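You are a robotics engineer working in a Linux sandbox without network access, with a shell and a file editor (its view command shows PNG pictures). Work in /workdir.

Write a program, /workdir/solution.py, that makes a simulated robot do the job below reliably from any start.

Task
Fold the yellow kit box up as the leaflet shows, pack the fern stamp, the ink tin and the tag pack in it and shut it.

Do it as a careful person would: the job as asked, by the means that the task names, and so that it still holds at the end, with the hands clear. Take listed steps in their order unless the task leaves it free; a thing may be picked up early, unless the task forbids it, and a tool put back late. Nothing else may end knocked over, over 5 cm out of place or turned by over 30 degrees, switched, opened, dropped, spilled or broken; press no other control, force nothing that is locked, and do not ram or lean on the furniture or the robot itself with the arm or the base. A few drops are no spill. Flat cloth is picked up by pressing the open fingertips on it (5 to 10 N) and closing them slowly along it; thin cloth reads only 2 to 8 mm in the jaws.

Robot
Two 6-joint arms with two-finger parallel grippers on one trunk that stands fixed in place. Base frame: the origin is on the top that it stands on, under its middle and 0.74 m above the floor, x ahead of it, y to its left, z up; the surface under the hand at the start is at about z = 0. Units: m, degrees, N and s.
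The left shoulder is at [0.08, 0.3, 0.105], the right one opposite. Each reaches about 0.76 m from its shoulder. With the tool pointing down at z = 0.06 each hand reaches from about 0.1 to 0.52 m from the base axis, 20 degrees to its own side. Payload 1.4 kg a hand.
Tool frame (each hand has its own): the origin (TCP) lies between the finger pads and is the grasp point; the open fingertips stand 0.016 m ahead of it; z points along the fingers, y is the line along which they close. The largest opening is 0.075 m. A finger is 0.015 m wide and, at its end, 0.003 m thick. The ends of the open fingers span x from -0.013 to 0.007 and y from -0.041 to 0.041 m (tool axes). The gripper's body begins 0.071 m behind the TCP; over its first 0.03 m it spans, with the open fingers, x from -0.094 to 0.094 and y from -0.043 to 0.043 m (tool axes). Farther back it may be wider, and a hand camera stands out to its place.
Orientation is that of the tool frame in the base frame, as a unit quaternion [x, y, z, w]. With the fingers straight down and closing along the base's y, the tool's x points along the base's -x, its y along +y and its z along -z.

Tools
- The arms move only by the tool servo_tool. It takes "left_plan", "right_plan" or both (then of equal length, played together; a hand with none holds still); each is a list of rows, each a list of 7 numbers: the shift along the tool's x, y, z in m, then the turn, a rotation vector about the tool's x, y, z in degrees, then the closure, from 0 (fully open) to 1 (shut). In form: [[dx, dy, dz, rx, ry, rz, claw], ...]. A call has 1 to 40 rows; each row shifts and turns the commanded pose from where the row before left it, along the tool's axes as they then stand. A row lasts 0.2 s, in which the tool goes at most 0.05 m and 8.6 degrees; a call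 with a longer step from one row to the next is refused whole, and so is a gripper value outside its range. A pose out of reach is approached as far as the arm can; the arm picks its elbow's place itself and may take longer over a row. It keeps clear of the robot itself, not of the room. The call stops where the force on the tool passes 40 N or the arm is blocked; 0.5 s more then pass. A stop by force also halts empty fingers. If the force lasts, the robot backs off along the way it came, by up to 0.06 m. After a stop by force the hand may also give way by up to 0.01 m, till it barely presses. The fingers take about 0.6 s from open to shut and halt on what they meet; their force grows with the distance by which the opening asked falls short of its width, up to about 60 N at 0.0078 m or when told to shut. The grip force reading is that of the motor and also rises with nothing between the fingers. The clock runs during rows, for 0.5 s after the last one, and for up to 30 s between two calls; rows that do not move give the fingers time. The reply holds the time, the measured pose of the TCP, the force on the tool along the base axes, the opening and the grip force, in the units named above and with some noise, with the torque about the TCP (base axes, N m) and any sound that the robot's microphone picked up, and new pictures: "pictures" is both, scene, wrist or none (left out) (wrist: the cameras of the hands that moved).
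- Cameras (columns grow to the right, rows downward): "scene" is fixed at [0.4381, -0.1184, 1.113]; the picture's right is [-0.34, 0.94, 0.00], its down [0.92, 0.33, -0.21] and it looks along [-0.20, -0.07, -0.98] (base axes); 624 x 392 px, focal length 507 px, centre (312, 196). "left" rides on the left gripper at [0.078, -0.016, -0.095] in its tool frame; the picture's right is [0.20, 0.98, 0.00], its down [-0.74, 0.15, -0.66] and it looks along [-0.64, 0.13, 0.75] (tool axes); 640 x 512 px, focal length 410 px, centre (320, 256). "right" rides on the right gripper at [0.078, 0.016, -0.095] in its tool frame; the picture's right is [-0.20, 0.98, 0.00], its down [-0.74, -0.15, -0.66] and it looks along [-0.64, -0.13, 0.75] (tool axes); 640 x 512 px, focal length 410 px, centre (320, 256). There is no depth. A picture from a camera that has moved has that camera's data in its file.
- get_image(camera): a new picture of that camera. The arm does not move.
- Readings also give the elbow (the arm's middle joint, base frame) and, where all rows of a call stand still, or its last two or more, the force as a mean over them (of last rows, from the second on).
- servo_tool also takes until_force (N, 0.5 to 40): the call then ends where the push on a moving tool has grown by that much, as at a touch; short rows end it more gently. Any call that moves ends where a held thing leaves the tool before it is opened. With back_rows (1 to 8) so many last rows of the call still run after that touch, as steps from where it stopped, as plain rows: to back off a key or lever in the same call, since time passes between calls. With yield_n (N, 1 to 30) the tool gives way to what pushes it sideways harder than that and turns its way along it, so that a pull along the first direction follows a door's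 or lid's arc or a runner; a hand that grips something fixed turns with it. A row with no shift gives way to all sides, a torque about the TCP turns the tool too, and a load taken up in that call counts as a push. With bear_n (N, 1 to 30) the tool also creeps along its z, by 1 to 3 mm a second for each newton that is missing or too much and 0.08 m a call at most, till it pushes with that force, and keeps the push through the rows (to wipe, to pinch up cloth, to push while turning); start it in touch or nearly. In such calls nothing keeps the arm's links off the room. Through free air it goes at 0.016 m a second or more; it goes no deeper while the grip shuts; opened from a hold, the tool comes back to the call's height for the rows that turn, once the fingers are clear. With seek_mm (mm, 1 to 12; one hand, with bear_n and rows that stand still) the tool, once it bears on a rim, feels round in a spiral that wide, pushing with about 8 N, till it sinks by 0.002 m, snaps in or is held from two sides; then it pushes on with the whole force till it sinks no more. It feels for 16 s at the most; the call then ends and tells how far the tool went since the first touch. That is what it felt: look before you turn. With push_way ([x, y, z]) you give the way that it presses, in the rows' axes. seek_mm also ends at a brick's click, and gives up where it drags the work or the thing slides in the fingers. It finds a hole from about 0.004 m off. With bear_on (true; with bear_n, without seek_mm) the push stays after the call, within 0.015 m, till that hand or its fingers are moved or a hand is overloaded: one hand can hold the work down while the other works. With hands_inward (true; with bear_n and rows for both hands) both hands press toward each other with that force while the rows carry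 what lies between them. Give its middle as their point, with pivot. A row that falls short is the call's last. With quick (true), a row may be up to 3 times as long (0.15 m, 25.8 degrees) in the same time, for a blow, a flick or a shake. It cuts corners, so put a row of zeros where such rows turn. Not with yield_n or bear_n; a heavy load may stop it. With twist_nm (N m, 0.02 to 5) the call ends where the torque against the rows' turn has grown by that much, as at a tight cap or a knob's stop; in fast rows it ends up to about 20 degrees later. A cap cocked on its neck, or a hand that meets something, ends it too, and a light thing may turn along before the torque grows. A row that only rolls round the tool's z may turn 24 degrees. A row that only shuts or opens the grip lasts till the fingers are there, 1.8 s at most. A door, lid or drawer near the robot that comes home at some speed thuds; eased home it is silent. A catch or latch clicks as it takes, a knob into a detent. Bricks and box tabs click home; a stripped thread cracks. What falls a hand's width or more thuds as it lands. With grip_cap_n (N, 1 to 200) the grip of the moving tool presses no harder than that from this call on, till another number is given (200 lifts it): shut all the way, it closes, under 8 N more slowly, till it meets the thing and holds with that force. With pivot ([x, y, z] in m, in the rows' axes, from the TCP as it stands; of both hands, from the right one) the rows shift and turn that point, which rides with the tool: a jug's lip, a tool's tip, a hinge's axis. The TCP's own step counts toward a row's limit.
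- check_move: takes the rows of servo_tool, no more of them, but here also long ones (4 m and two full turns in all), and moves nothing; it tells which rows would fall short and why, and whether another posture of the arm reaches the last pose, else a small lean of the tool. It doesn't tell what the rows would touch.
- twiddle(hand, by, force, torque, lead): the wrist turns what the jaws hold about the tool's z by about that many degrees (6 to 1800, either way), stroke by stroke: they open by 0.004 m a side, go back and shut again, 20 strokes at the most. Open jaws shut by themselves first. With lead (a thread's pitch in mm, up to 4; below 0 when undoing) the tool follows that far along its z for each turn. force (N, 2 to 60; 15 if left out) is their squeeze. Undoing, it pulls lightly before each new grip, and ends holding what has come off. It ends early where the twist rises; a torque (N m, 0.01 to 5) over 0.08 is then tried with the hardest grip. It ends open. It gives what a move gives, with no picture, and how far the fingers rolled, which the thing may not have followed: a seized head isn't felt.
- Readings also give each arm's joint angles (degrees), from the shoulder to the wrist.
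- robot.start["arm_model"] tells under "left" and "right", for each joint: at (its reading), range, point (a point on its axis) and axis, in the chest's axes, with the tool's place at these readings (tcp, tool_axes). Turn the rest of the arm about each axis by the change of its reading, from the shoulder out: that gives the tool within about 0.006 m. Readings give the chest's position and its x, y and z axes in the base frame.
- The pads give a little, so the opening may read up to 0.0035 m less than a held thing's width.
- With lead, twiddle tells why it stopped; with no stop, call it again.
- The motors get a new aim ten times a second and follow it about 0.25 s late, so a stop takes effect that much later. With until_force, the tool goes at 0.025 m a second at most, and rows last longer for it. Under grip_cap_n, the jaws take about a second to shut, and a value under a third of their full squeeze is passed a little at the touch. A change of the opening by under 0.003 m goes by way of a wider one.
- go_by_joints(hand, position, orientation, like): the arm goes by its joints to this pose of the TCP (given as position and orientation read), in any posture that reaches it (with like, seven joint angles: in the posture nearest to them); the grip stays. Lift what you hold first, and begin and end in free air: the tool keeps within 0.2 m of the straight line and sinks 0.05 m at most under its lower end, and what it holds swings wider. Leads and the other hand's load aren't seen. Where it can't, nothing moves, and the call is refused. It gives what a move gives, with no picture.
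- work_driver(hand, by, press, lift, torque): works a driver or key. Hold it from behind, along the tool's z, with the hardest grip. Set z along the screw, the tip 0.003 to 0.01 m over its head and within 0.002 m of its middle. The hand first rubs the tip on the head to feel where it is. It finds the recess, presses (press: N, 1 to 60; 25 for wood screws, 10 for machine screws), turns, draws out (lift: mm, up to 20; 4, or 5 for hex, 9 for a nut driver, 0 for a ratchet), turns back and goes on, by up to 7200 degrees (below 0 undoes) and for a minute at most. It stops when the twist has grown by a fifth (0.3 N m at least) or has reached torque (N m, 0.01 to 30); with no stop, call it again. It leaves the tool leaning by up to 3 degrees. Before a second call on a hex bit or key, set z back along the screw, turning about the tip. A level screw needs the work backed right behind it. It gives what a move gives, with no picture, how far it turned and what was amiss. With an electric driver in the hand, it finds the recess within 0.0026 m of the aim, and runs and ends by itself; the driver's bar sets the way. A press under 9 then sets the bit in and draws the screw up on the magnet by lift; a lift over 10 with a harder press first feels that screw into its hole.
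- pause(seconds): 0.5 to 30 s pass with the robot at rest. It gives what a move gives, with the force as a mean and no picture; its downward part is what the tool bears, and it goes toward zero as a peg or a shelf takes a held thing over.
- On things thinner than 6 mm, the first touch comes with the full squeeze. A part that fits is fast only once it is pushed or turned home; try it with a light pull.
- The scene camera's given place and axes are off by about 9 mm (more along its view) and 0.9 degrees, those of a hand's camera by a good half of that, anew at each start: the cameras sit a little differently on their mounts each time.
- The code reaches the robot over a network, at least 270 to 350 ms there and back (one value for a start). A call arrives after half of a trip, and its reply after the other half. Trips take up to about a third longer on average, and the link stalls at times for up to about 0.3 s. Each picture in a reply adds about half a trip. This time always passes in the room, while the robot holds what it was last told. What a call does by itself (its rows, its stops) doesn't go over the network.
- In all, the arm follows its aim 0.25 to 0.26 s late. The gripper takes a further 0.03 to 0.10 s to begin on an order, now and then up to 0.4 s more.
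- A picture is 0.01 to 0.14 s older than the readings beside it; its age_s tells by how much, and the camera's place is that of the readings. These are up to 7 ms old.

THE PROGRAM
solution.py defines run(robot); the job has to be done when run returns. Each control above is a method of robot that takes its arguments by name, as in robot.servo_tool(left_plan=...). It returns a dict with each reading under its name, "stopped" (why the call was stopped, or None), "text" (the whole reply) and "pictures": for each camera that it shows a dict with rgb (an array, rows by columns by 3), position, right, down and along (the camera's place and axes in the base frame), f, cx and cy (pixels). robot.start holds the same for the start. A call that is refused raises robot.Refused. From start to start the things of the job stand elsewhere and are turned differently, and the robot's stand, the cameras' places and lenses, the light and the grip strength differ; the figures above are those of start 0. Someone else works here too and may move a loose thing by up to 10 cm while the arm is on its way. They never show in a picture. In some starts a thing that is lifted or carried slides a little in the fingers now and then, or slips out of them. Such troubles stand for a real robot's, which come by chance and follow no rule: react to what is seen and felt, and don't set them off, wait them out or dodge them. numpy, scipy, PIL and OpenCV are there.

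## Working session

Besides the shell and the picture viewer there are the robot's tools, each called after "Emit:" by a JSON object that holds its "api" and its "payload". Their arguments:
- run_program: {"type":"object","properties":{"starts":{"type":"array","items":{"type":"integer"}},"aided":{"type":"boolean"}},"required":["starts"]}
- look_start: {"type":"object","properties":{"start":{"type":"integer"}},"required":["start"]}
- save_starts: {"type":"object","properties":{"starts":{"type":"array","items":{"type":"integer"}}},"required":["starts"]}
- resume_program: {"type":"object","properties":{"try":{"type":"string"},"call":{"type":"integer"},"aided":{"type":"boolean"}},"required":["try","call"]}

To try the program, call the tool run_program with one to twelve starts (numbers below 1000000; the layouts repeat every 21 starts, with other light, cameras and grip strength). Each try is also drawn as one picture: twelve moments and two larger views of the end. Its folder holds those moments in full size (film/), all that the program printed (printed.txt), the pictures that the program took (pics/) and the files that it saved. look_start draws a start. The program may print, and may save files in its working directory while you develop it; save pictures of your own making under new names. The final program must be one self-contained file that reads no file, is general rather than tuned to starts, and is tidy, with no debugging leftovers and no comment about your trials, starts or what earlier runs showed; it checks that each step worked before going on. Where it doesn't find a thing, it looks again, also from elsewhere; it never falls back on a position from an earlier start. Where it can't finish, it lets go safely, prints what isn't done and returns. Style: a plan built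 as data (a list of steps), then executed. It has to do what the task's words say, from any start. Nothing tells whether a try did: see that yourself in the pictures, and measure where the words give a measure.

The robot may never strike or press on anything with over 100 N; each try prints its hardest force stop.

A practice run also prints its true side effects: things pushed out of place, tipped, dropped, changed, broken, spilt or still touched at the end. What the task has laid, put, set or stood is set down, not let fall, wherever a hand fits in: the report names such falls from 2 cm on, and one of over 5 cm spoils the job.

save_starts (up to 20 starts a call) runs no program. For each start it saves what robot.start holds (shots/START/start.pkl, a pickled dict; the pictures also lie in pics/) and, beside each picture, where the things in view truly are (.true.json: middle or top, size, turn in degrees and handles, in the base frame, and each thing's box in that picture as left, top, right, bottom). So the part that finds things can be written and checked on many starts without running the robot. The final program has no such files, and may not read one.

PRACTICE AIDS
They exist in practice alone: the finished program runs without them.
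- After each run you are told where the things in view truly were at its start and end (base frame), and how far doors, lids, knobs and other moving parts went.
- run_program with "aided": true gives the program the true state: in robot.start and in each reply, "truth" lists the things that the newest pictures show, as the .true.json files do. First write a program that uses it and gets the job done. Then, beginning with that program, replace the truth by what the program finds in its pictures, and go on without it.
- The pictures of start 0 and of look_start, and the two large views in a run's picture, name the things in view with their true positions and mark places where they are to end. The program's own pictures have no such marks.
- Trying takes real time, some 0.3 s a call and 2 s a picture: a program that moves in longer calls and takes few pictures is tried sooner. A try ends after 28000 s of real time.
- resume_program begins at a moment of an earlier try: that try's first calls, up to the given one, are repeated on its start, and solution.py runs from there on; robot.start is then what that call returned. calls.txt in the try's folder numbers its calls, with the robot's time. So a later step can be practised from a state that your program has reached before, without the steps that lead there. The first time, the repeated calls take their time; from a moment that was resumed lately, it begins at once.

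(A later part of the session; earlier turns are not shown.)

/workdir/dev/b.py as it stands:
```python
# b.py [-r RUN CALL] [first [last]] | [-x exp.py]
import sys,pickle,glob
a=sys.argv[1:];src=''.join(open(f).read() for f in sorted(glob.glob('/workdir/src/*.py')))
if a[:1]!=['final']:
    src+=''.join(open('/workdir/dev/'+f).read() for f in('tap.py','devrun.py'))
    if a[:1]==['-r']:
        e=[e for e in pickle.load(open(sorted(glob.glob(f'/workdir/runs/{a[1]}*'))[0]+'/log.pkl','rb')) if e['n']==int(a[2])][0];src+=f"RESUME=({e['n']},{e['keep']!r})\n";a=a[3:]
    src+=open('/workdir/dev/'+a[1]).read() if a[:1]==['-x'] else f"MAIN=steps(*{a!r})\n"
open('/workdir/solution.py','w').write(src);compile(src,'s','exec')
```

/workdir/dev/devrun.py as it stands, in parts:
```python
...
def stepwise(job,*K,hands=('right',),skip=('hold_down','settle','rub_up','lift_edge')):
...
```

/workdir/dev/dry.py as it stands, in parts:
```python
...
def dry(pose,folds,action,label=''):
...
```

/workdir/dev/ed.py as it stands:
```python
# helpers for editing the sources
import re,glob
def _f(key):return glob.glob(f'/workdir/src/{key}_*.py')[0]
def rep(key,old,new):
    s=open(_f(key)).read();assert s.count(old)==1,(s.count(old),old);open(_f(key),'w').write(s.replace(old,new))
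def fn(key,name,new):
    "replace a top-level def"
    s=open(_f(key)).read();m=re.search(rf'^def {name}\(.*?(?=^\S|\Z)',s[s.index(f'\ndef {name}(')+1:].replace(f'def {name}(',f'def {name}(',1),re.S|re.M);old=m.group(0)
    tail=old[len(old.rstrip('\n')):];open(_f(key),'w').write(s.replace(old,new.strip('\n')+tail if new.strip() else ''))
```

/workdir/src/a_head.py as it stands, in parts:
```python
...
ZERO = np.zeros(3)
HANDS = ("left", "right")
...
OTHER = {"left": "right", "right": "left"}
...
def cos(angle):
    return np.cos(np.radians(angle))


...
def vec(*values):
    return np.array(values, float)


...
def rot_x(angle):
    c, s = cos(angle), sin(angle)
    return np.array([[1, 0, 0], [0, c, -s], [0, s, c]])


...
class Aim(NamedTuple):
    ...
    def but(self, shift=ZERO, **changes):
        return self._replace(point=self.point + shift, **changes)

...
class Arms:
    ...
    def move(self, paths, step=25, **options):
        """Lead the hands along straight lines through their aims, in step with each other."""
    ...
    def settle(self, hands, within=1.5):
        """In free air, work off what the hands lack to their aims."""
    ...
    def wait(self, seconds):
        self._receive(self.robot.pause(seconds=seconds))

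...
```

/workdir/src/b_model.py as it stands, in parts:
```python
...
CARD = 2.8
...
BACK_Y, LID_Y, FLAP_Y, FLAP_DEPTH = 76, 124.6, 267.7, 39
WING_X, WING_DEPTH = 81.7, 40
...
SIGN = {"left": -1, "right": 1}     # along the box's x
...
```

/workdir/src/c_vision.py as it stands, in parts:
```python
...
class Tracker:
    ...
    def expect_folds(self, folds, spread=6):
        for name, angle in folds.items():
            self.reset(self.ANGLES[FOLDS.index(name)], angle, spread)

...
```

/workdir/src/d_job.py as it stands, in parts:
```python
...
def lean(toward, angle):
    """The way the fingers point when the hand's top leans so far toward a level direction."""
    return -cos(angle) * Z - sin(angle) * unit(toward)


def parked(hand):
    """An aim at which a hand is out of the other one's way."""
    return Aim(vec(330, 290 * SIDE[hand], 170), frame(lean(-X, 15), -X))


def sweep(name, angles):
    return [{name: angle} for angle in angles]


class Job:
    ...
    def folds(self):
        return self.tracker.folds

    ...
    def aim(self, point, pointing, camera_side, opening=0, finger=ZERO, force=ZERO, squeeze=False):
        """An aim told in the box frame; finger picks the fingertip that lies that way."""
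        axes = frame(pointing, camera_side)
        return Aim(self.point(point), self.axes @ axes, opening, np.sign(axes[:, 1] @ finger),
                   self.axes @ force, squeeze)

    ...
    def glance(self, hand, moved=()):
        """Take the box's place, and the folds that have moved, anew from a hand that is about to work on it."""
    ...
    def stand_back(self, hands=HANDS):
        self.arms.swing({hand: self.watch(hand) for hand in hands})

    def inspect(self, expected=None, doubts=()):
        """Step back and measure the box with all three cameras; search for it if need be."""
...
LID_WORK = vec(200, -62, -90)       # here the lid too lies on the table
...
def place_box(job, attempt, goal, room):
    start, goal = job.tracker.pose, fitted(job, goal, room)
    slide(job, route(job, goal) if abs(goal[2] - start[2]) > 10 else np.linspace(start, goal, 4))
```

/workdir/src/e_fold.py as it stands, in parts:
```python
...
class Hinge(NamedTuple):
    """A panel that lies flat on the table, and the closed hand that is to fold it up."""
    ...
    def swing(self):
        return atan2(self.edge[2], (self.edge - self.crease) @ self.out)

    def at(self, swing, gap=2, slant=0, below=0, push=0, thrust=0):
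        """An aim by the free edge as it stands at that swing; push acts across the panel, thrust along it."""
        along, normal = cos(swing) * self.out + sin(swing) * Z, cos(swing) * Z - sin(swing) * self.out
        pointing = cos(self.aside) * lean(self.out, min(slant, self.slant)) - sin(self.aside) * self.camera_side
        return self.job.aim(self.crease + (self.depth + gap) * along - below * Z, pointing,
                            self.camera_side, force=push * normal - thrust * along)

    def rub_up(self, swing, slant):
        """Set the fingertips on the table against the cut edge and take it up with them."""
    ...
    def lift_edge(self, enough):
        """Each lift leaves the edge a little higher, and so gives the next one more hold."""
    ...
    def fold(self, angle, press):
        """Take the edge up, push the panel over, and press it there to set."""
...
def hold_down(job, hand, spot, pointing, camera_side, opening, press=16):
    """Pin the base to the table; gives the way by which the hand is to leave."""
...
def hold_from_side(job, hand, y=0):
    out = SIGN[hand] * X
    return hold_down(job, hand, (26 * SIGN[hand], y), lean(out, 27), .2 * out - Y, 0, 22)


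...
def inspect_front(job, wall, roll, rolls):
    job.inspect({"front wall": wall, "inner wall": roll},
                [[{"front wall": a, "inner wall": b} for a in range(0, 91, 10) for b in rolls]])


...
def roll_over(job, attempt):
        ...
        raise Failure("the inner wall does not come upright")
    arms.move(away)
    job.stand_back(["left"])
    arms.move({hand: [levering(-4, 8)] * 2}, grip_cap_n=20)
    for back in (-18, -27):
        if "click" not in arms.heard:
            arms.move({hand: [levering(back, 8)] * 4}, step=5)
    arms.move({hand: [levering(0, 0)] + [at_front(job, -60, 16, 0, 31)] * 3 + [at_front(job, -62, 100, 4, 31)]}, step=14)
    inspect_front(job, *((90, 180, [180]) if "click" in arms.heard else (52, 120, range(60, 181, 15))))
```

Emit:
{"api": "resume_program", "payload": {"try": "053_start7", "call": 327, "aided": true}}

```text
start 7: the program ran to its end; ended at 1135 s after 224 calls; force stops 0; side effects: none; picture: runs/054_start7/film.png
truly, at the start (base frame, m): yellow kit box middle [0.264, -0.109, 0.002], turned 32.0 degrees; fern stamp middle [0.378, -0.389, 0.015], turned 90.0 degrees; yellow kit box inside top [0.263, -0.108, 0.003], turned 32.0 degrees; ink tin middle [0.29, -0.39, 0.015], turned 90.0 degrees; tag pack middle [0.202, -0.39, 0.015], turned 90.0 degrees; yellow kit box inner wall middle [0.346, -0.241, 0.002], turned to 0.0 degrees (shut 90.0, open 0.0); yellow t-shirt middle [0.3, 0.234, 0.032], its own corners (two of the hem, then the upper outer ends) [[0.332, 0.212, 0.001], [0.332, 0.232, 0.003], [0.284, 0.324, 0.001], [0.364, 0.172, 0.006]], the middle of its top edge [0.189, 0.2, 0.004], 21% lying open; yellow kit box wall top middle [0.332, -0.218, 0.002], turned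 to -0.0 degrees (shut 90.0, open 0.0); yellow kit box front wall middle [0.317, -0.195, 0.002], turned to -0.0 degrees (shut 90.0, open 0.0); goods board middle [0.29, -0.39, 0.003], turned 90.0 degrees; yellow kit box right front ear middle [0.412, -0.138, 0.002], turned to -0.0 degrees (shut 90.0, open 0.0); yellow kit box left front ear middle [0.224, -0.255, 0.002], turned to -0.0 degrees (shut 90.0, open 0.0); yellow kit box right lid wing middle [0.243, 0.113, 0.002], turned to 0.0 degrees (shut 90.0, open 0.0); yellow kit box right side middle [0.357, -0.051, 0.002], turned to 0.0 degrees (shut 90.0, open 0.0); yellow kit box left side middle [0.17, -0.168, 0.002], turned to 0.0 degrees (shut 90.0, open 0.0); yellow kit box right back ear middle [0.304, 0.034, 0.002], turned to 0.0 degrees (shut 90.0, open 0.0)
truly, at the end (base frame, m): yellow kit box middle [0.181, -0.002, 0.002], turned -117.0 degrees; fern stamp middle [0.378, -0.389, 0.015], turned 90.0 degrees; yellow kit box inside top [0.183, -0.002, 0.003], turned -117.0 degrees; ink tin middle [0.29, -0.39, 0.015], turned 90.0 degrees; tag pack middle [0.202, -0.39, 0.015], turned 90.0 degrees; yellow t-shirt middle [0.3, 0.234, 0.032], its own corners (two of the hem, then the upper outer ends) [[0.332, 0.212, 0.001], [0.332, 0.232, 0.003], [0.284, 0.324, 0.001], [0.364, 0.172, 0.006]], the middle of its top edge [0.188, 0.2, 0.004], 21% lying open; yellow kit box right back ear middle [0.22, -0.088, 0.025], turned to 88.1 degrees (shut 90.0, open 0.0); yellow kit box right side middle [0.142, -0.078, 0.026], turned to 90.2 degrees (shut 90.0, open 0.0); yellow kit box right lid wing middle [0.307, -0.159, 0.065], turned to 88.6 degrees (shut 90.0, open 0.0); yellow kit box left side middle [0.22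, 0.075, 0.026], turned to 91.1 degrees (shut 90.0, open 0.0); yellow kit box wall top middle [0.116, 0.032, 0.05], turned to 80.1 degrees (shut 90.0, open 0.0); yellow kit box back wall middle [0.269, -0.047, 0.011], turned to 22.7 degrees (shut 90.0, open 0.0); yellow kit box left back ear middle [0.273, 0.018, 0.025], turned to 90.4 degrees (shut 90.0, open 0.0); yellow kit box lid middle [0.348, -0.087, 0.047], turned to -0.9 degrees (shut 90.0, open 0.0); yellow kit box inner wall middle [0.119, 0.03, 0.027], turned to 98.9 degrees (shut 90.0, open 0.0); yellow kit box front wall middle [0.113, 0.033, 0.026], turned to 89.5 degrees (shut 90.0, open 0.0)
truly, parts that move: yellow kit box inner wall turns from 90 (shut) to 0 (open) degrees: 0 at the start, 0 to 111.9 on the way, 98.9 at the end; yellow kit box wall top turns from 90 (shut) to 0 (open) degrees: -0 at the start, -0 to 98 on the way, 80.1 at the end; yellow kit box front wall turns from 90 (shut) to 0 (open) degrees: -0 at the start, -0 to 90.5 on the way, 89.5 at the end; yellow kit box right front ear turns from 90 (shut) to 0 (open) degrees: -0 at the start, -0 to 91.3 on the way, 89.6 at the end; yellow kit box left front ear turns from 90 (shut) to 0 (open) degrees: -0 at the start, -0 to 89.6 on the way, 89.6 at the end; yellow kit box right lid wing turns from 90 (shut) to 0 (open) degrees: 0 at the start, 0 to 154.1 on the way, 88.6 at the end; yellow kit box right side turns from 90 (shut) to 0 (open) degrees: 0 at the start, 0 to 91.6 on the way, 90.2 at the end; yellow kit box left side turns from 90 (shut) to 0 (open) degrees: 0 at the start, 0 to 91.6 on the way, 91.1 at the end
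```

```bash
cd /workdir; ./o
```

```text
runs/054_start7
#331 inspect t0  LFE=90  
   @332 see3 0.62 -7.0,1.1,0.8 FW~89 IW~179 LS~80(92) RS~82(92)
== @332 draw the lid onto the table
   @335 see1 0.52 -10.5,7.2,-1.2 IW~179 LS~80(92) RS~83(92)
#339 slide t692 rF-1,-1,0 w2  box=340,-58,2,-91,0  
#340 slide t697 rF-1,0,0 w2  box=215,-66,6,-90,0 BW=-1  
#341 slide t700 rF0,-1,0 w44  box=215,-67,2,-90,0 BW=0  
   @346 see3 0.74 -8.9,2.4,-0.1 IW~179 LS~80(91) RS~90
== @346 fold the flap in
#347 hold_down t708 lF-2,0,0 w0  L=0  
   @348 see1 0.92 -6.0,5.4,-0.2 LS~80(91)
   @353 see1 0.95 -3.6,-2.1,-0.0 LS~80(91)
#356 rub_up t725 rF8,-1,0 w0  box=213,-64,2,-91,0 LF=8  
#357 lift_edge t728 rF-3,0,0 w0  LF=1  
#358 rub_up t733 rF7,-1,-3 w0  box=202,-45,2,-98,0 LF=19  
#360 lift_edge t739 rF-3,-1,-1 w0  LF=8  
   @361 see1 0.93 -2.8,-11.6,1.4 LF~9 LS~80(91)
#366 rub_up t749 rF9,-2,-3 w0  box=196,-32,2,-102,0 LF=24  
#368 lift_edge t755 rF-2,0,-1 w0  LF=10  
   @369 see1 0.94 -4.7,-13.9,1.2 LF~12(10) LS~80(91)
#372 rub_up t763 rF8,-3,-1 w0  box=191,-20,2,-105,0 LF=24  
#374 lift_edge t769 rF-1,0,-1 w0  LF=11  
   @375 see1 0.92 -4.8,-15.8,0.5 LF~13(11) LS~80(91)
#377 rub_up t776 rF8,-2,0 w0  box=189,-10,2,-108,0 LF=27  
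#379 lift_edge t782 rF-2,0,-1 w0  LF=12  
   @380 see1 0.93 -6.3,-15.6,0.6 LF~14(12) LS~80(91)
#382 rub_up t789 rF8,-2,0 w0  box=187,-3,2,-111,0 LF=32  
#384 lift_edge t795 rF-1,0,0 w0  LF=15  
   @385 see1 0.93 -7.0,-15.8,1.2 LF~17(15) LS~80(91)
#390 fold t804 rF5,-2,-1 w0  LF=47  
#391 fold t807 rF3,0,1 w0  LF=138  
#392 fold t809 rF2,0,3 w0  LF=171  
#394 fold t818 rF-1,0,0 w0  LF=101  
#396 fold_flap t824 lF1,-1,0 w0  box=191,-3,2,-111,0  
   @401 see3 0.76 -8.5,1.9,0.6 LF~99 LS~80(91)
== @401 fold the left wing in
   @404 see1 0.94 -7.5,-3.5,0.2 LS~80(91)
   @409 see1 0.90 -8.1,3.5,0.3 LS~80(91)
#411 rub_up t847 lF2,8,-1 w0  LLW=7  
#412 lift_edge t849 lF3,-1,1 w0  LLW=1  
#413 rub_up t854 lF6,7,-1 w0  LLW=23  
#415 lift_edge t859 lF2,-2,0 w0  LLW=8  
   @416 see1 0.89 -6.5,4.8,0.4 LS~80(91) LLW~7
#420 rub_up t868 lF1,7,-1 w0  LLW=37  
#422 lift_edge t874 lF3,-1,1 w0  LLW=17  
   @423 see1 0.91 -5.7,4.5,0.4 LS~80(91) LLW~16
#426 fold t880 lF3,4,-1 w0  LLW=38  
#427 fold t883 lF3,5,3 w0  LLW=115  
#428 fold t884 lF0,3,4 w0  LLW=145  
#430 fold t893 lF-1,0,-1 w0  LLW=85  
   @437 see3 0.76 -8.0,2.3,0.4 LS~80(91) LLW~84
   @440 see1 0.93 -7.5,-2.9,0.2 LS~80(91)
   @445 see1 0.77 -7.5,0.8,0.5 LS~80(91)
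#449 fold t925 lF-1,2,1 w0  LLW=137  
#450 fold t926 lF0,0,3 w0  LLW=167  
#452 fold t935 lF-2,2,0 w0  LLW=99  
   @459 see3 0.75 -8.0,1.4,0.4 LS~80(91) LLW~98
== @459 fold the right wing in
   @462 see1 0.94 -4.9,2.7,0.5 LS~80(91)
   @469 see1 0.91 -12.1,-3.2,0.5 LS~80(91)
   @479 see1 0.92 -11.7,-4.3,0.5 LS~80(91) RLW~1
#483 rub_up t989 rF-3,-7,-1 w0  RLW=10  
#484 lift_edge t991 rF1,0,0 w0  RLW=1  
#485 rub_up t996 rF-1,-1,-1 w0  RLW=4  
   @488 see1 0.92 -11.9,-4.2,0.5 LS~80(91) RLW~4
#491 rub_up t1009 rF-2,-8,-2 w0  RLW=31  
#493 lift_edge t1015 rF1,1,0 w0  RLW=13  
   @494 see1 0.90 -12.7,-5.3,0.5 LS~80(91) RLW~12
#496 rub_up t1021 rF-5,-6,0 w0  RLW=46  
#498 lift_edge t1027 rF1,0,0 w0  RLW=24  
   @499 see1 0.92 -12.0,-4.6,0.5 LS~80(91) RLW~23
#501 fold t1032 rF0,-2,-3 w0  RLW=48  
#502 fold t1034 rF-2,-4,3 w0  RLW=123  
#503 fold t1036 rF0,-2,4 w0  RLW=153  
#505 fold t1044 rF0,0,0 w0  RLW=90  
   @512 see3 0.75 -8.5,1.9,0.5 LS~80(91) RLW~90
== @512 fold the back wall up
   @514 see1 0.87 -7.5,-1.7,0.4 LS~80(91)
   @519 see1 0.86 -9.9,-4.0,0.2 LS~80(91)
#522 raise_back_wall t1076 rF3,-2,-4 w3  box=184,-3,2,-115,0 BW=48 LLW=84 L=11 RLW=88  
#524 raise_back_wall t1085 rF0,0,-1 w40  BW=14 L=-1 RLW=90  
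   @531 see3 0.68 -7.9,1.9,-0.1 BW~14 L~-0 LS~80(91) LLW~99(83)
   @533 see1 0.84 -7.1,-4.5,0.1 LS~80(91) LLW~99(83)
   @539 see1 0.82 -9.9,-3.0,-0.3 LS~80(91) LLW~99(83)
#541 raise_back_wall t1112 rF0,0,0 w3  BW=7 L=-3  
#542 raise_back_wall t1117 rF4,-2,-4 w3  box=181,-2,2,-117,0 BW=61 LLW=68 L=3 LF=74 RLW=88  
#544 raise_back_wall t1125 rF0,-1,-2 w40  BW=23 LLW=80 L=-1 LF=82  
   @551 see3 0.60 -8.5,2.2,0.5 BW~21 L~2(-1) LF~99(82) LS~80(91) LLW~99(80)
NOT DONE fold the back wall up
== @551 end t=1133.3
```

```bash
cd /workdir; cat dev/t.py dev/tx.py dev/rep.py; sed -n 1,400p dev/sim.py | grep -n "def \|class \|latch\|mass\|density" | cut -c1-220
```

```text
exec(open('/workdir/dev/rep.py').read())
first,_,last=sys.argv[1].rpartition(':')
for a in sys.argv[2:]:
    TAG='s'+a;print('#### start',a);j=again(first,last) if first else fresh(int(a),last,edge=480)
import sys,pickle,glob,re,collections
for d in sorted(glob.glob(f'/workdir/runs/{sys.argv[1]}*')):
    C=collections.defaultdict(list)
    for e in pickle.load(open(d+'/log.pkl','rb')):
        for l in e['r']['text'].split('\n'):
            if not re.match(r'(t|left_.*|right_.*|.*joints allow.*|stops so far|chest.*|truth.*):',l) and l!='taken' and 'picture' not in l and 'pics/' not in l:C[re.sub(r'[-\d.]+','#',l)].append((e['n'],l))
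    print(d)
    for k,v in C.items():print('  ',[n for n,_ in v][:12],v[0][1][:330])
import sys;sys.path.insert(0,"/workdir/dev")
import os;os.environ['OMP_NUM_THREADS']=os.environ['OPENBLAS_NUM_THREADS']='1'
import sim as SM,glob,pickle,sys
exec(open('/workdir/dev/ld.py').read())
for _f in sorted(glob.glob('/workdir/src/[d-z]_*.py'))+['/workdir/dev/tap.py','/workdir/dev/devrun.py']:exec(compile(open(_f).read(),_f,'exec'))
cv2.setNumThreads(1)
TAG='a'
def HOOK(job,step):
    if TAG:S=job.robot.robot;rows=S.rows;S.rows=[];S.film=[];pickle.dump((S,job.robot.n,_snap(job)),open(f'/tmp/cp_{TAG}_{step.name}.pkl','wb'));S.rows=rows
def fresh(start,last=None,quiet=False,**k):return run(SM.Sim(start,**k),main=steps('',last),out=None,quiet=quiet)
def again(first,last=None,quiet=False,main=None,tag=None):
    S,n,blob=pickle.load(open(glob.glob(f'/tmp/cp_{tag or TAG}_*{first}*')[0],'rb'));S.start=S.reply();S.t0=S.t
    return run(S,(n,blob),main or steps(first,last),out=None,quiet=quiet)
4:exec(open('/workdir/dev/lib1.py').read().split('class Rig')[0]);exec(open('/workdir/dev/model.py').read());exec(open('/workdir/dev/vision.py').read())
11:class Sim:
12:    class Refused(Exception):pass
13:    def __init__(s,start,seed=None,box=None,err=1,muf=.85,mut=.45,kc=.9,edge=None):
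17:        def mesh(P,name,attr):
19:        def prism(poly,z0,z1):return [(x,y,z) for x,y in poly for z in(z0,z1)]
20:        def bx(name,x0,x1,y0,y1,z0,z1,attr):
23:        def rod(a,b,r):
25:        def panel(n):
37:        def arm(h):
40:            I=lambda m,p:f'<inertial pos="{S(p)}" mass="{m}" diaginertia="{m*.002} {m*.002} {m*.002}"/>'
54:        things+=f'<body name="goods board" pos="{F(bd["centre"][:2])} .003" euler="0 0 {bd["yaw"]}"><freejoint/>'+bx('board',-50,50,-135,135,-3,3,'mass=".11" rgba=".35 .27 .24 1"')+'</body>'
57:            things+=f'<body name="{n}" pos="{S(p)}" euler="0 0 {bd["yaw"]}"><freejoint/>'+bx(n.split()[1],-sz[0]/2,sz[0]/2,-sz[1]/2,sz[1]/2,-sz[2]/2,sz[2]/2,f'mass=".03" rgba="{F(col)} 1"')+'</body>'
58:        things+=f'<body name="yellow t-shirt" pos="{S([*sh,0])}"><joint type="slide" axis="1 0 0" frictionloss="1.2"/><joint type="slide" axis="0 1 0" frictionloss="1.2"/>'+mesh(prism([(-110,-35),(-40,-80),(90,-80),(1
64:<default><geom friction="{mut} .005 .0001" solref=".004 1" solimp=".98 .995 .001"/><default class="card"><geom density="170" friction=".5 .005 .0001" rgba=".85 .68 .16 1"/></default><default class="arm"><geom friction
73:        s.serr=(turn(rng.normal(size=3)*.5*err),rng.normal(size=3)*[5,5,10]*err);s.cmd={};s.aim={};s.w={};s.t=0;s.sounds=[];s.latched=set()
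88:    def ang(s):return dict(zip(LONG,np.degrees(s.d.qpos[s.ha])))
89:    def step(s,T,to={}):
103:                if 'tab' not in s.latched and p[1]<-68.5 and p[2]<2 and A['FW']>70:s.latched.add('tab');s.sounds.append('click')
105:    def true(s,h):b=s.d.body(h);return b.xpos*1000,b.xmat.reshape(3,3).copy()
106:    def render(s,C,t,f,W,H):
128:    def picture(s,c):
134:    def view(s,az=-20,el=30,dist=620,f=620,W=420,H=330):
136:    def q(s,h):return np.degrees(s.d.qpos[s.qa[h]])+Q0-s.off[h]
137:    def reply(s,cams=()):
143:        def th(n,b):R=d.body(b).xmat.reshape(3,3);return dict(name=n,centre=list(d.body(b).xpos),yaw=np.degrees(np.arctan2(R[1,0],R[0,0])),tilt=np.degrees(np.arccos(min(1,R[2,2]))))
148:    def servo_tool(s,left_plan=None,right_plan=None,pictures=None,grip_cap_n=None,until_force=None):
163:    def get_image(s,camera):s.step(.4);return s.reply([camera])
164:    def pause(s,seconds):s.step(seconds+.3);return s.reply()
165:    def strip(s,t0,t1,n=12,cols=4,**k):
171:def section(s,times,axis='y',lo=-200,hi=20,zh=150,k=1.5,cols=4):
```

```bash
cd /workdir; cat > src/f_lid.py <<'E'


def fold_flap(job, attempt):
    away = hold_down(job, "left", (-52, 188), rot_x(14) @ lean(-X, 35), -X, 0, 22)
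    hinge = Hinge(job, "right", ("flap",), vec(-22, FLAP_Y, 0), Y, FLAP_DEPTH, X, 15, 10)
    hinge.lift_edge(15)     # in line with the holding hand, or the box would turn
    hinge._replace(crease=vec(45, FLAP_Y, 0), aside=30).fold(160 + 3 * attempt, 6)
    job.stand_back(["right"])
    job.arms.move(away)
    job.inspect({"flap": 96}, [sweep("flap", range(0, 120, 4))])


def fold_wing(job, attempt, side):
    name, out = side + " wing", SIGN[side] * X
    hinge = Hinge(job, side, (name,), WING_X * out + 196 * Y, out, WING_DEPTH, -Y)
    job.arms.swing({side: hinge.at(0, 15, below=-75)})
    away = hold_from_side(job, OTHER[side], 190)
    hinge.fold(160 + 2 * attempt, 5.5)
    job.arms.move(away)
    job.stand_back([OTHER[side]])
    job.inspect({name: 92}, [sweep(name, range(0, 112, 4))])


def behind_lid(job, wall, lid=0, reach=FLAP_Y - LID_Y, gap=0, below=0, force=ZERO):
    """An aim for the closed right hand by the lid's outer face, so far along the lid from its crease."""
    point = BACK_Y * Y + CARD / 2 * Z + rot_x(wall) @ ((LID_Y - BACK_Y) * Y + rot_x(lid) @ (0, reach, -CARD / 2))
    return job.aim(point + (5, gap, -below), rot_x(-np.interp(wall, (0, 45), (0, 8))) @ lean(X, 22), X, force=force)


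def hold_for_lid(job):
    return hold_down(job, "left", (-36, -20), rot_x(16) @ lean(-X, 33), -X, 0, 15)


def stand_lid_up(job):
    """Push the lid up by its far end, which bends the box at the foot of the back wall."""
    arms, hand, start = job.arms, "right", job.folds["back wall"]
    arms.swing({hand: behind_lid(job, start, gap=-20, below=-85)})
    job.glance(hand)
    arms.move({hand: [behind_lid(job, start, gap=22, below=below) for below in (-60, 16)]})
    arms.settle([hand], 3)
    arms.move({hand: [behind_lid(job, wall, gap=4, below=16, force=rot_x(wall) @ Z)
                      for wall in np.linspace(start, 92, 8)]}, step=10)


def raise_back_wall(job, attempt):
    arms, hand = job.arms, "right"
    away = hold_for_lid(job)
    if job.folds["back wall"] < 8:
        arms.swing({hand: behind_lid(job, 0, gap=18, below=-80)})
        job.glance(hand)
        arms.move({hand: behind_lid(job, 0, gap=18, below=-10)})
        arms.settle([hand], 2.5)
        arms.move({hand: [behind_lid(job, 0, gap=14, below=-1)] + [
            behind_lid(job, wall, gap=3, below=wall / 5, force=rot_x(wall) @ (0, wall / 25 - 4, min(1, wall / 8)))
            for wall in (0, 0, 4, 10, 20, 30, 40, 48)]}, step=9)
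        arms.wait(3)
        arms.move({hand: [behind_lid(job, 36, gap=8, below=12), behind_lid(job, 24, gap=25, below=12),
                          behind_lid(job, 24, gap=25, below=-70)]}, step=14)
        job.tracker.expect_folds({"back wall": 16})
        job.glance(hand, ["back wall"])
    stand_lid_up(job)
    arms.wait(4)
    arms.move({hand: [behind_lid(job, wall, gap=8, below=16) for wall in (78, 64, 50, 38)]
               + [behind_lid(job, 38, gap=25, below=16), behind_lid(job, 45, gap=25, below=-70)]}, step=14)
    arms.move(away)
    job.inspect({"back wall": 45, "lid": 0}, [sweep("back wall", range(0, 70, 2))])


def shut_lid(job, attempt):
    arms, hand = job.arms, "right"

    def on_lid(lid, push=.8, forward=0):
        return behind_lid(job, 90, lid, 127 - lid / 9, 3 * cos(lid), force=-push * rot_x(lid) @ Y - forward * Y)

    away = hold_for_lid(job)
    stand_lid_up(job)
    arms.move({hand: [on_lid(10), on_lid(22)]}, step=8)
    arms.move(away)
    arms.swing({"left": parked("left")})
    arms.heard = ""
    arms.move({hand: [on_lid(lid) for lid in (30, 40, 50, 60, 70, 76, 82, 88)] + [on_lid(90, 4, 1)]}, step=6)
    arms.wait(4)
    arms.move({hand: [on_lid(88, 0), on_lid(75, 0), on_lid(60, 0), on_lid(40, 0), on_lid(40, 0).but(70 * Z)]}, step=10)
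    job.inspect({"back wall": 90, "lid": 90})
E
python3 - <<'E'
exec(open('/workdir/dev/ed.py').read())
rep('e','''    inspect_front(job, *((90''','''    job.tracker.expect_folds({side + " side": 90 for side in HANDS})
    inspect_front(job, *((90''')
E
python3 dev/b.py; cat > /tmp/a.py <<'E'
exec(open('/workdir/dev/dry.py').read())
F={'left side':91,'right side':91,'flap':20,'left wing':20,'right wing':20}
for p in((200,-62,-90),(190,-115,-90),(230,-62,-90)):
  dry(p,F,lambda j:fold_flap(j,0),'flap');dry(p,F,lambda j:raise_back_wall(j,0),'BW')
  dry(p,{'back wall':45},lambda j:shut_lid(j,0),'shut')
E
python3 /tmp/a.py
```

```text
flap (200, -62, -90) lift_edge leanr -12 ; lift_edge arms 12 lwrist-rbody; fold arms 31 lbody-rbody; fold leanr -6 
BW (200, -62, -90) raise_back_wall leanr -18 ; stand_lid_up leanr -5 
shut (200, -62, -90) stand_lid_up leanr -18 ; shut_lid arms 27 lwrist-rfingroot
flap (190, -115, -90) lift_edge leanr -6 ; lift_edge arms 26 lwrist-rbody; fold arms 32 lbody-rbody; fold leanr -6 
BW (190, -115, -90) raise_back_wall leanr -18 
shut (190, -115, -90) stand_lid_up leanr -17 ; shut_lid arms 32 lwrist-rbody; shut_lid camr 94 ; shut_lid leanr -6 
flap (230, -62, -90) lift_edge leanr -16 ; lift_edge arms 4 lwrist-rbody; fold leanr -14 ; fold arms 31 lbody-rbody
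BW (230, -62, -90) raise_back_wall leanr -24 ; stand_lid_up leanr -6 
shut (230, -62, -90) stand_lid_up leanr -18 ; shut_lid arms 35 lwrist-rbody; shut_lid leanr -4 
```

```bash
cd /workdir; cat > /tmp/a.py <<'E'
exec(open('/workdir/dev/dry.py').read())
F={'left side':91,'right side':91,'flap':20,'left wing':20,'right wing':20}
def ff(job,hx,hy,hl,hb,x0,a0,x,aside):
    away = hold_down(job, "left", (hx, hy), rot_x(hb)@lean(-X, hl), -X, 0, 22)
    h=Hinge(job, "right", ("flap",), vec(x0, FLAP_Y, 0), Y, FLAP_DEPTH, X, a0, 10);h.lift_edge(15);h.rub_up(45,-9)
    Hinge(job, "right", ("flap",), vec(x, FLAP_Y, 0), Y, FLAP_DEPTH, X, aside, 10).fold(160, 6)
    job.stand_back(["right"])
    job.arms.move(away)
for p in((200,-62,-90),(205,-100,-90)):
  for a in((-42,170,38,14,0,24,45,30),(-35,160,40,14,5,26,48,30),(-35,160,40,22,5,26,48,30),(-28,150,40,20,10,26,48,30),(-28,150,35,26,10,28,45,30)):
    dry(p,F,lambda j:ff(j,*a),str(a))
E
python3 /tmp/a.py 2>&1 | tail -12
```

```text
(-42, 170, 38, 14, 0, 24, 45, 30) (200, -62, -90) lift_edge leanr -6 ; lift_edge arms 41 lwrist-rbody; rub_up arms 40 lbody-rbody; fold arms 36 lbody-rbody; fold leanr -6 
(-35, 160, 40, 14, 5, 26, 48, 30) (200, -62, -90) lift_edge leanr -2 ; fold leanr -6 
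(-35, 160, 40, 22, 5, 26, 48, 30) (200, -62, -90) lift_edge leanr -2 ; fold leanr -6 
(-28, 150, 40, 20, 10, 26, 48, 30) (200, -62, -90) fold leanr -6 
(-28, 150, 35, 26, 10, 28, 45, 30) (200, -62, -90) fold leanr -6 
(-42, 170, 38, 14, 0, 24, 45, 30) (205, -100, -90) rub_up arms 40 lbody-rbody; fold arms 36 lbody-rbody; fold leanr -9 
(-35, 160, 40, 14, 5, 26, 48, 30) (205, -100, -90) fold leanr -9 
(-35, 160, 40, 22, 5, 26, 48, 30) (205, -100, -90) fold leanr -9 
(-28, 150, 40, 20, 10, 26, 48, 30) (205, -100, -90) fold leanr -9 
(-28, 150, 35, 26, 10, 28, 45, 30) (205, -100, -90) fold leanr -9 
```

```bash
cd /workdir; python3 - <<'E'
exec(open('/workdir/dev/ed.py').read())
rep('f','(-52, 188), rot_x(14)','(-33, 162), rot_x(18)')
rep('f','vec(-22, FLAP_Y, 0), Y, FLAP_DEPTH, X, 15, 10','FLAP_Y * Y, Y, FLAP_DEPTH, X, 25, 10')
E
cat > dev/e11.py <<'E'
def MAIN(job):
    job.tracker.expect_folds({side + " side": 90 for side in HANDS})
    job.inspect()
    place_box(job,0,LID_WORK,0)
    stepwise(job,'BW','L','LF','LLW','RLW')
    raise_back_wall(job,0)
    print('== shut',job.robot.n)
    shut_lid(job,0)
E
python3 dev/b.py -r 054 512 -x e11.py
```

```text
(no output)
```

Emit:
{"api": "resume_program", "payload": {"try": "054_start7", "call": 512, "aided": true}}

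```text
start 7: the program ran to its end; ended at 1239 s after 112 calls; force stops 0; side effects: none; picture: runs/055_start7/film.png
truly, at the start (base frame, m): yellow kit box middle [0.264, -0.109, 0.002], turned 32.0 degrees; fern stamp middle [0.378, -0.389, 0.015], turned 90.0 degrees; yellow kit box inside top [0.263, -0.108, 0.003], turned 32.0 degrees; ink tin middle [0.29, -0.39, 0.015], turned 90.0 degrees; tag pack middle [0.202, -0.39, 0.015], turned 90.0 degrees; yellow kit box inner wall middle [0.346, -0.241, 0.002], turned to 0.0 degrees (shut 90.0, open 0.0); yellow t-shirt middle [0.3, 0.234, 0.032], its own corners (two of the hem, then the upper outer ends) [[0.332, 0.212, 0.001], [0.332, 0.232, 0.003], [0.284, 0.324, 0.001], [0.364, 0.172, 0.006]], the middle of its top edge [0.189, 0.2, 0.004], 21% lying open; yellow kit box wall top middle [0.332, -0.218, 0.002], turned to -0.0 degrees (shut 90.0, open 0.0); yellow kit box front wall middle [0.317, -0.195, 0.002], turned to -0.0 degrees (shut 90.0, open 0.0); goods board middle [0.29, -0.39, 0.003], turned 90.0 degrees; yellow kit box right front ear middle [0.412, -0.138, 0.002], turned to -0.0 degrees (shut 90.0, open 0.0); yellow kit box left front ear middle [0.224, -0.255, 0.002], turned to -0.0 degrees (shut 90.0, open 0.0); yellow kit box right lid wing middle [0.243, 0.113, 0.002], turned to 0.0 degrees (shut 90.0, open 0.0); yellow kit box right side middle [0.357, -0.051, 0.002], turned to 0.0 degrees (shut 90.0, open 0.0); yellow kit box left side middle [0.17, -0.168, 0.002], turned to 0.0 degrees (shut 90.0, open 0.0); yellow kit box right back ear middle [0.304, 0.034, 0.002], turned to 0.0 degrees (shut 90.0, open 0.0)
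truly, at the end (base frame, m): yellow kit box middle [0.136, -0.015, 0.002], turned -116.0 degrees; fern stamp middle [0.378, -0.389, 0.015], turned 90.0 degrees; yellow kit box inside top [0.137, -0.016, 0.003], turned -116.0 degrees; ink tin middle [0.29, -0.39, 0.015], turned 90.0 degrees; tag pack middle [0.202, -0.39, 0.015], turned 90.0 degrees; yellow kit box right lid wing middle [0.182, -0.129, 0.113], turned to 90.2 degrees (shut 90.0, open 0.0); yellow kit box left lid wing middle [0.252, 0.016, 0.113], turned to 99.1 degrees (shut 90.0, open 0.0); yellow kit box left side middle [0.173, 0.062, 0.026], turned to 91.0 degrees (shut 90.0, open 0.0); yellow kit box lid flap middle [0.218, -0.055, 0.178], turned to 100.8 degrees (shut 90.0, open 0.0); yellow kit box lid middle [0.234, -0.063, 0.11], turned to 38.9 degrees (shut 90.0, open 0.0); yellow kit box left back ear middle [0.227, 0.006, 0.025], turned to 90.3 degrees (shut 90.0, open 0.0); yellow kit box right back ear middle [0.176, -0.101, 0.025], turned to 88.7 degrees (shut 90.0, open 0.0); yellow t-shirt middle [0.3, 0.234, 0.032], its own corners (two of the hem, then the upper outer ends) [[0.332, 0.212, 0.001], [0.332, 0.232, 0.003], [0.284, 0.324, 0.001], [0.364, 0.172, 0.006]], the middle of its top edge [0.188, 0.2, 0.004], 21% lying open; yellow kit box right side middle [0.098, -0.093, 0.026], turned to 90.2 degrees (shut 90.0, open 0.0); yellow kit box wall top middle [0.069, 0.017, 0.05], turned to 80.2 degrees (shut 90.0, open 0.0); yellow kit box back wall middle [0.218, -0.056, 0.02], turned to 49.6 degrees (shut 90.0, open 0.0)
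truly, parts that move: yellow kit box inner wall turns from 90 (shut) to 0 (open) degrees: 0 at the start, 0 to 99.1 on the way, 98.8 at the end; yellow kit box wall top turns from 90 (shut) to 0 (open) degrees: -0 at the start, -0 to 80.2 on the way, 80.2 at the end; yellow kit box front wall turns from 90 (shut) to 0 (open) degrees: -0 at the start, -0 to 89.5 on the way, 89.5 at the end; yellow kit box right front ear turns from 90 (shut) to 0 (open) degrees: -0 at the start, -0 to -0 on the way, -0 at the end; yellow kit box left front ear turns from 90 (shut) to 0 (open) degrees: -0 at the start, -0 to 89.6 on the way, 89.6 at the end; yellow kit box right lid wing turns from 90 (shut) to 0 (open) degrees: 0 at the start, 0 to 154.1 on the way, 90.2 at the end; yellow kit box right side turns from 90 (shut) to 0 (open) degrees: 0 at the start, 0 to 91.5 on the way, 90.2 at the end; yellow kit box left side turns from 90 (shut) to 0 (open) degrees: 0 at the start, 0 to 91.5 on the way, 91 at the end
```

```bash
cd /workdir; ./o
```

```text
runs/055_start7
   @517 see3 0.91 -7.9,1.8,0.3 LS~91 RS~90
   @520 see1 0.88 -6.6,1.4,0.5
#522 slide t1070 rF0,0,1 w2  box=189,-4,2,-111,0  
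#523 slide t1074 rF2,1,0 w2  box=209,-63,7,-91,1  
#524 slide t1078 rF0,0,0 w44  box=209,-63,2,-91,0  
   @529 see3 0.85 -7.3,1.8,0.6 RS~90
   @531 see1 0.71 -4.5,-0.2,0.6
   @538 see1 0.95 -5.4,-4.3,0.4
#539 t1099  act 5.6,276.1,5.9 lag 2,4,4 z -21,-1 F -1,-0,0 w0.0 g27 box 209,-63,-91 BW=0.0 L=-0.0 LF=100.9 LLW=99.3 RLW=90.3
#543 t1103  act 8.0,278.1,-0.3 lag -0,-2,1 z -21,-0 F -1,3,1 w0.0 g27 box 209,-63,-91 BW=0.0 L=-0.0 LF=100.9 LLW=99.3 RLW=90.3
#544 t1105  act 6.1,274.1,-0.7 lag 2,-9,1 z -22,1 F -1,9,0 w0.0 g26 box 209,-63,-91 BW=0.0 L=-0.0 LF=100.9 LLW=99.2 RLW=90.3
#545 t1106  act 6.1,274.2,-0.7 lag 2,-9,1 z -22,1 F 0,7,0 w0.0 g27 box 209,-63,-91 BW=0.0 L=-0.0 LF=100.9 LLW=99.2 RLW=90.3
#546 t1107  act 7.9,261.5,7.9 lag -0,4,5 z -21,-2 F 1,3,-0 w0.0 g27 box 209,-63,-91 BW=0.0 L=0.5 LF=105.7 LLW=99.2 RLW=90.3
#547 t1109  act 8.2,259.4,31.1 lag -1,3,0 z -21,-2 F 1,2,-1 w0.0 g26 box 209,-63,-91 BW=0.0 L=4.5 LF=105.7 LLW=99.2 RLW=90.3
#548 t1110  act 8.4,251.7,63.0 lag -1,3,-1 z -21,-4 F 1,3,1 w0.0 g27 box 209,-63,-91 BW=0.0 L=9.7 LF=105.4 LLW=99.2 RLW=90.3
#549 t1112  act 8.4,240.7,88.9 lag -1,-0,1 z -21,-5 F 1,3,0 w0.0 g27 box 209,-63,-91 BW=0.0 L=14.5 LF=104.6 LLW=99.2 RLW=90.3
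#550 t1114  act 8.2,225.5,114.2 lag -0,-4,1 z -22,-5 F -1,5,2 w0.0 g27 box 209,-63,-91 BW=22.3 L=16.9 LF=104.5 LLW=99.2 RLW=90.3
#551 t1115  act 8.1,207.1,133.7 lag -0,-4,-0 z -24,-4 F -0,3,3 w0.0 g27 box 209,-63,-91 BW=24.1 L=25.3 LF=104.4 LLW=99.2 RLW=90.3
#553 t1120  act 8.6,235.0,103.3 lag -1,-0,-2 z -22,-6 F 0,-2,-1 w0.0 g27 box 209,-63,-91 BW=24.1 L=6.5 LF=101.2 LLW=99.2 RLW=90.3
#554 t1122  act 6.9,273.7,68.0 lag 1,-2,-2 z -22,-4 F 2,-3,-1 w0.0 g27 box 209,-63,-91 BW=5.4 L=6.5 LF=101.2 LLW=99.2 RLW=90.3
#555 t1124  act 6.9,270.8,143.1 lag 1,1,5 z -27,5 F -1,2,1 w0.0 g27 box 209,-63,-91 BW=5.4 L=6.5 LF=101.2 LLW=99.2 RLW=90.3
   @556 see1 0.90 -6.2,-3.7,-0.3 BW~11(5) L~0(6)
   @558 see1 0.89 -9.0,-3.6,0.2 BW~10(5) L~1(6)
#559 t1128  act 5.5,275.6,92.3 lag 2,2,5 z -23,-0 F -1,2,-0 w0.0 g27 box 209,-63,-91 BW=5.4 L=6.5 LF=101.2 LLW=99.2 RLW=90.3
#560 t1130  act 5.2,277.2,17.4 lag 3,0,4 z -22,-3 F -1,2,0 w0.0 g27 box 209,-63,-91 BW=5.4 L=6.5 LF=101.2 LLW=99.2 RLW=90.3
#562 t1132  act 8.9,261.9,26.8 lag -1,-3,-6 z -22,-1 F -1,2,0 w0.0 g27 box 209,-63,-91 BW=5.4 L=6.9 LF=101.2 LLW=99.2 RLW=90.3
#563 t1134  act 9.5,251.3,63.5 lag -1,-3,-5 z -22,-3 F 1,-0,-0 w0.0 g26 box 209,-63,-91 BW=5.4 L=12.1 LF=101.2 LLW=99.2 RLW=90.3
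#564 t1135  act 9.4,233.0,97.7 lag -1,-3,-5 z -22,-5 F 1,1,-0 w0.0 g27 box 209,-63,-91 BW=18.3 L=17.9 LF=101.2 LLW=99.2 RLW=90.3
#565 t1137  act 9.1,208.4,127.4 lag -1,-3,-6 z -22,-5 F -1,2,1 w0.0 g27 box 209,-63,-91 BW=24.9 L=24.7 LF=101.2 LLW=99.2 RLW=90.3
#566 t1138  act 8.9,179.4,151.2 lag -1,-4,-5 z -23,-4 F -0,2,-0 w0.0 g27 box 209,-63,-91 BW=32.8 L=29.6 LF=101.2 LLW=99.2 RLW=90.3
#567 t1140  act 8.7,144.1,169.5 lag -0,-3,-6 z -23,-5 F -0,2,1 w0.0 g27 box 209,-63,-91 BW=41.6 L=34.2 LF=101.2 LLW=99.2 RLW=90.3
#568 t1142  act 8.6,104.8,178.8 lag -0,-1,-5 z -22,-7 F -1,2,2 w0.0 g27 box 209,-63,-91 BW=49.8 L=39.9 LF=101.2 LLW=99.2 RLW=90.3
#569 t1143  act 9.6,64.1,181.3 lag -1,2,-4 z -22,-7 F -1,1,1 w0.0 g27 box 209,-63,-91 BW=63.0 L=40.1 LF=101.2 LLW=99.2 RLW=90.3
#571 t1150  act 10.5,119.3,176.1 lag -2,-3,-4 z -22,-6 F 1,-1,0 w0.0 g27 box 209,-63,-91 BW=53.4 L=30.2 LF=101.2 LLW=99.2 RLW=90.3
#572 t1152  act 11.2,163.0,161.0 lag -3,-3,-4 z -23,-5 F -1,0,-0 w0.0 g27 box 209,-63,-91 BW=42.7 L=25.7 LF=101.2 LLW=99.2 RLW=90.3
#573 t1153  act 9.9,201.0,137.7 lag -2,-2,-6 z -23,-4 F -0,0,0 w0.0 g26 box 209,-63,-91 BW=32.2 L=20.6 LF=101.2 LLW=99.2 RLW=90.3
#574 t1155  act 11.4,229.2,109.4 lag -3,-2,-7 z -22,-5 F -0,1,1 w0.0 g26 box 209,-63,-91 BW=27.6 L=18.9 LF=101.2 LLW=99.2 RLW=90.3
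#575 t1156  act 11.6,244.7,105.1 lag -4,-1,-3 z -23,-3 F -1,2,0 w0.0 g27 box 209,-63,-91 BW=27.6 L=18.9 LF=101.2 LLW=99.2 RLW=90.3
#576 t1158  act 12.5,227.8,204.3 lag -4,1,2 z -30,6 F 1,-2,-2 w0.0 g26 box 209,-63,-91 BW=27.6 L=18.9 LF=101.2 LLW=99.2 RLW=90.3
   @582 see3 0.86 -7.8,2.5,0.2 BW~26 L~20
== shut 582
   @584 see1 0.86 -5.7,0.6,0.4
#587 hold_down t1177 lF-1,2,19 w0  box=210,-66,2,-90,0  
   @589 see1 0.78 -2.9,-4.1,-0.6
#590 t1182  act 15.9,266.4,153.0 lag -4,0,-6 z -27,6 F 1,-3,-0 w0.0 g27 box 210,-66,-90 BW=27.1 L=18.2 LF=101.1 LLW=99.2 RLW=90.3
#591 t1184  act 10.1,268.6,75.6 lag -3,-2,-5 z -22,-4 F 1,-2,-0 w0.0 g27 box 210,-66,-91 BW=27.1 L=18.2 LF=101.1 LLW=99.2 RLW=90.2
#593 t1186  act 6.5,243.4,70.7 lag 1,4,-0 z -21,-5 F -1,2,1 w0.0 g27 box 211,-66,-91 BW=27.1 L=18.2 LF=101.1 LLW=99.2 RLW=90.2
#594 t1188  act 6.7,225.3,96.8 lag 1,7,1 z -21,-7 F 0,-1,0 w0.0 g27 box 211,-66,-91 BW=27.1 L=18.2 LF=101.1 LLW=99.2 RLW=90.2
#595 t1189  act 7.1,206.7,120.5 lag 0,5,1 z -23,-6 F -1,3,1 w0.0 g27 box 211,-66,-91 BW=31.1 L=19.2 LF=101.1 LLW=99.2 RLW=90.2
#596 t1191  act 7.0,183.4,141.4 lag 1,5,-0 z -23,-6 F -0,3,2 w0.0 g27 box 211,-66,-91 BW=37.6 L=22.7 LF=101.1 LLW=99.2 RLW=90.2
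#597 t1193  act 7.7,155.9,158.0 lag 0,5,-1 z -23,-6 F -1,2,1 w0.0 g27 box 211,-66,-91 BW=44.5 L=26.3 LF=101.1 LLW=99.2 RLW=90.2
#598 t1194  act 8.1,128.2,168.4 lag 0,4,0 z -23,-7 F -2,2,1 w0.0 g27 box 211,-66,-91 BW=51.0 L=29.5 LF=101.1 LLW=99.2 RLW=90.2
#599 t1196  act 7.8,98.0,174.4 lag -0,4,1 z -21,-9 F -0,0,-1 w0.0 g26 box 211,-67,-91 BW=58.0 L=32.4 LF=101.1 LLW=99.2 RLW=90.2
#600 t1198  act 7.2,68.5,179.4 lag 0,2,-2 z -21,-9 F -1,2,-0 w0.0 g27 box 211,-67,-91 BW=66.5 L=34.1 LF=101.1 LLW=99.2 RLW=90.2
#601 t1199  act 6.4,53.1,176.4 lag 1,1,-2 z -21,-8 F -1,1,1 w0.0 g27 box 211,-67,-91 BW=70.5 L=35.8 LF=101.1 LLW=99.2 RLW=90.2
#602 t1200  act 7.2,26.5,168.4 lag 1,3,-2 z -21,-8 F -1,1,1 w0.0 g27 box 211,-67,-91 BW=80.0 L=35.9 LF=101.1 LLW=99.2 RLW=90.2
#603 shut_lid t1203 lF0,0,0 w0  box=122,-57,2,-97,0 BW=57 L=26  
#604 shut_lid t1207 lF-2,1,-1 w0  box=136,-17,2,-118,0 L=28  
#605 t1208  act 10.9,102.9,161.0 lag -1,3,-3 z -15,-16 F -1,1,1 w0.0 g26 box 136,-17,-118 BW=60.4 L=29.7 LF=100.9 LLW=99.1 RLW=90.2
#606 t1210  act 20.5,86.0,148.1 lag -3,5,-3 z -15,-17 F -1,1,0 w0.0 g27 box 136,-17,-118 BW=65.9 L=30.6 LF=100.9 LLW=99.1 RLW=90.2
#607 t1211  act 25.4,74.4,134.1 lag -1,3,-5 z -15,-16 F -1,1,1 w0.0 g26 box 136,-17,-118 BW=69.8 L=31.8 LF=100.9 LLW=99.1 RLW=90.2
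#608 t1213  act 31.7,66.6,116.1 lag -2,0,-5 z -15,-16 F -1,1,0 w0.0 g27 box 136,-17,-118 BW=74.9 L=32.7 LF=100.9 LLW=99.1 RLW=90.2
#609 t1214  act 34.2,60.2,95.1 lag -0,-1,-3 z -15,-16 F -0,1,2 w0.0 g27 box 136,-17,-118 BW=82.4 L=32.6 LF=100.9 LLW=99.1 RLW=90.2
#610 t1216  act 35.6,56.8,83.2 lag -0,-1,-3 z -15,-16 F 0,2,-0 w0.0 g27 box 136,-17,-118 BW=88.1 L=32.4 LF=100.9 LLW=99.1 RLW=90.2
#611 t1217  act 34.5,56.0,74.4 lag 2,-2,-7 z -16,-16 F -0,1,3 w0.0 g26 box 136,-17,-118 BW=90.5 L=36.3 LF=100.9 LLW=99.1 RLW=90.2
#612 t1219  act 33.8,55.1,66.3 lag 4,-2,-11 z -17,-15 F 1,2,7 w0.0 g27 box 136,-17,-117 BW=90.5 L=47.8 LF=100.9 LLW=99.1 RLW=90.2
#613 t1220  act 34.0,52.2,61.5 lag 4,1,-10 z -17,-16 F -0,3,10 w0.0 g27 box 136,-17,-117 BW=90.5 L=65.5 LF=100.9 LLW=99.1 RLW=90.2
#614 shut_lid t1225  L=71  
#615 t1226  act 32.3,54.6,63.3 lag 5,-1,-8 z -16,-16 F 1,1,1 w0.0 g26 box 136,-17,-118 BW=90.5 L=61.2 LF=100.9 LLW=99.1 RLW=90.2
#616 t1228  act 35.2,56.7,85.5 lag 1,-1,-3 z -16,-15 F -1,0,-2 w0.0 g27 box 136,-17,-117 BW=80.1 L=47.2 LF=100.9 LLW=99.1 RLW=90.2
#617 t1229  act 32.8,65.4,113.7 lag 0,1,-2 z -16,-15 F 0,-0,-1 w0.0 g27 box 136,-16,-116 BW=66.6 L=47.0 LF=100.8 LLW=99.1 RLW=90.2
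#618 t1231  act 22.8,88.2,147.3 lag -0,2,-2 z -16,-16 F 1,1,-1 w0.0 g27 box 136,-15,-116 BW=56.3 L=42.1 LF=100.8 LLW=99.1 RLW=90.2
#619 t1233  act 22.2,89.0,217.8 lag 0,2,-3 z -18,-16 F 0,-0,-1 w0.0 g27 box 136,-15,-116 BW=49.6 L=38.9 LF=100.8 LLW=99.1 RLW=90.2
   @624 see3 0.08 71.1,-55.1,25.4 BW~90(50) L~90(39)
   @624 see3 0.30 14.0,-15.0,-1.0 BW~90(50) L~90(39)
Traceback (most recent call last):
  File "solution.py", line 1565, in run
    try:(main or steps())(job)
        ~~~~~~~~~~~~~~~~~^^^^^
  File "solution.py", line 1606, in MAIN
    shut_lid(job,0)
    ~~~~~~~~^^^^^^^
  File "solution.py", line 1437, in shut_lid
    job.inspect({"back wall": 90, "lid": 90})
    ~~~~~~~~~~~^^^^^^^^^^^^^^^^^^^^^^^^^^^^^^
  File "solution.py", line 950, in inspect
    raise Failure("the box cannot be made out")
<run_path>.Failure: the box cannot be made out

== @624 end t=1237.6
```

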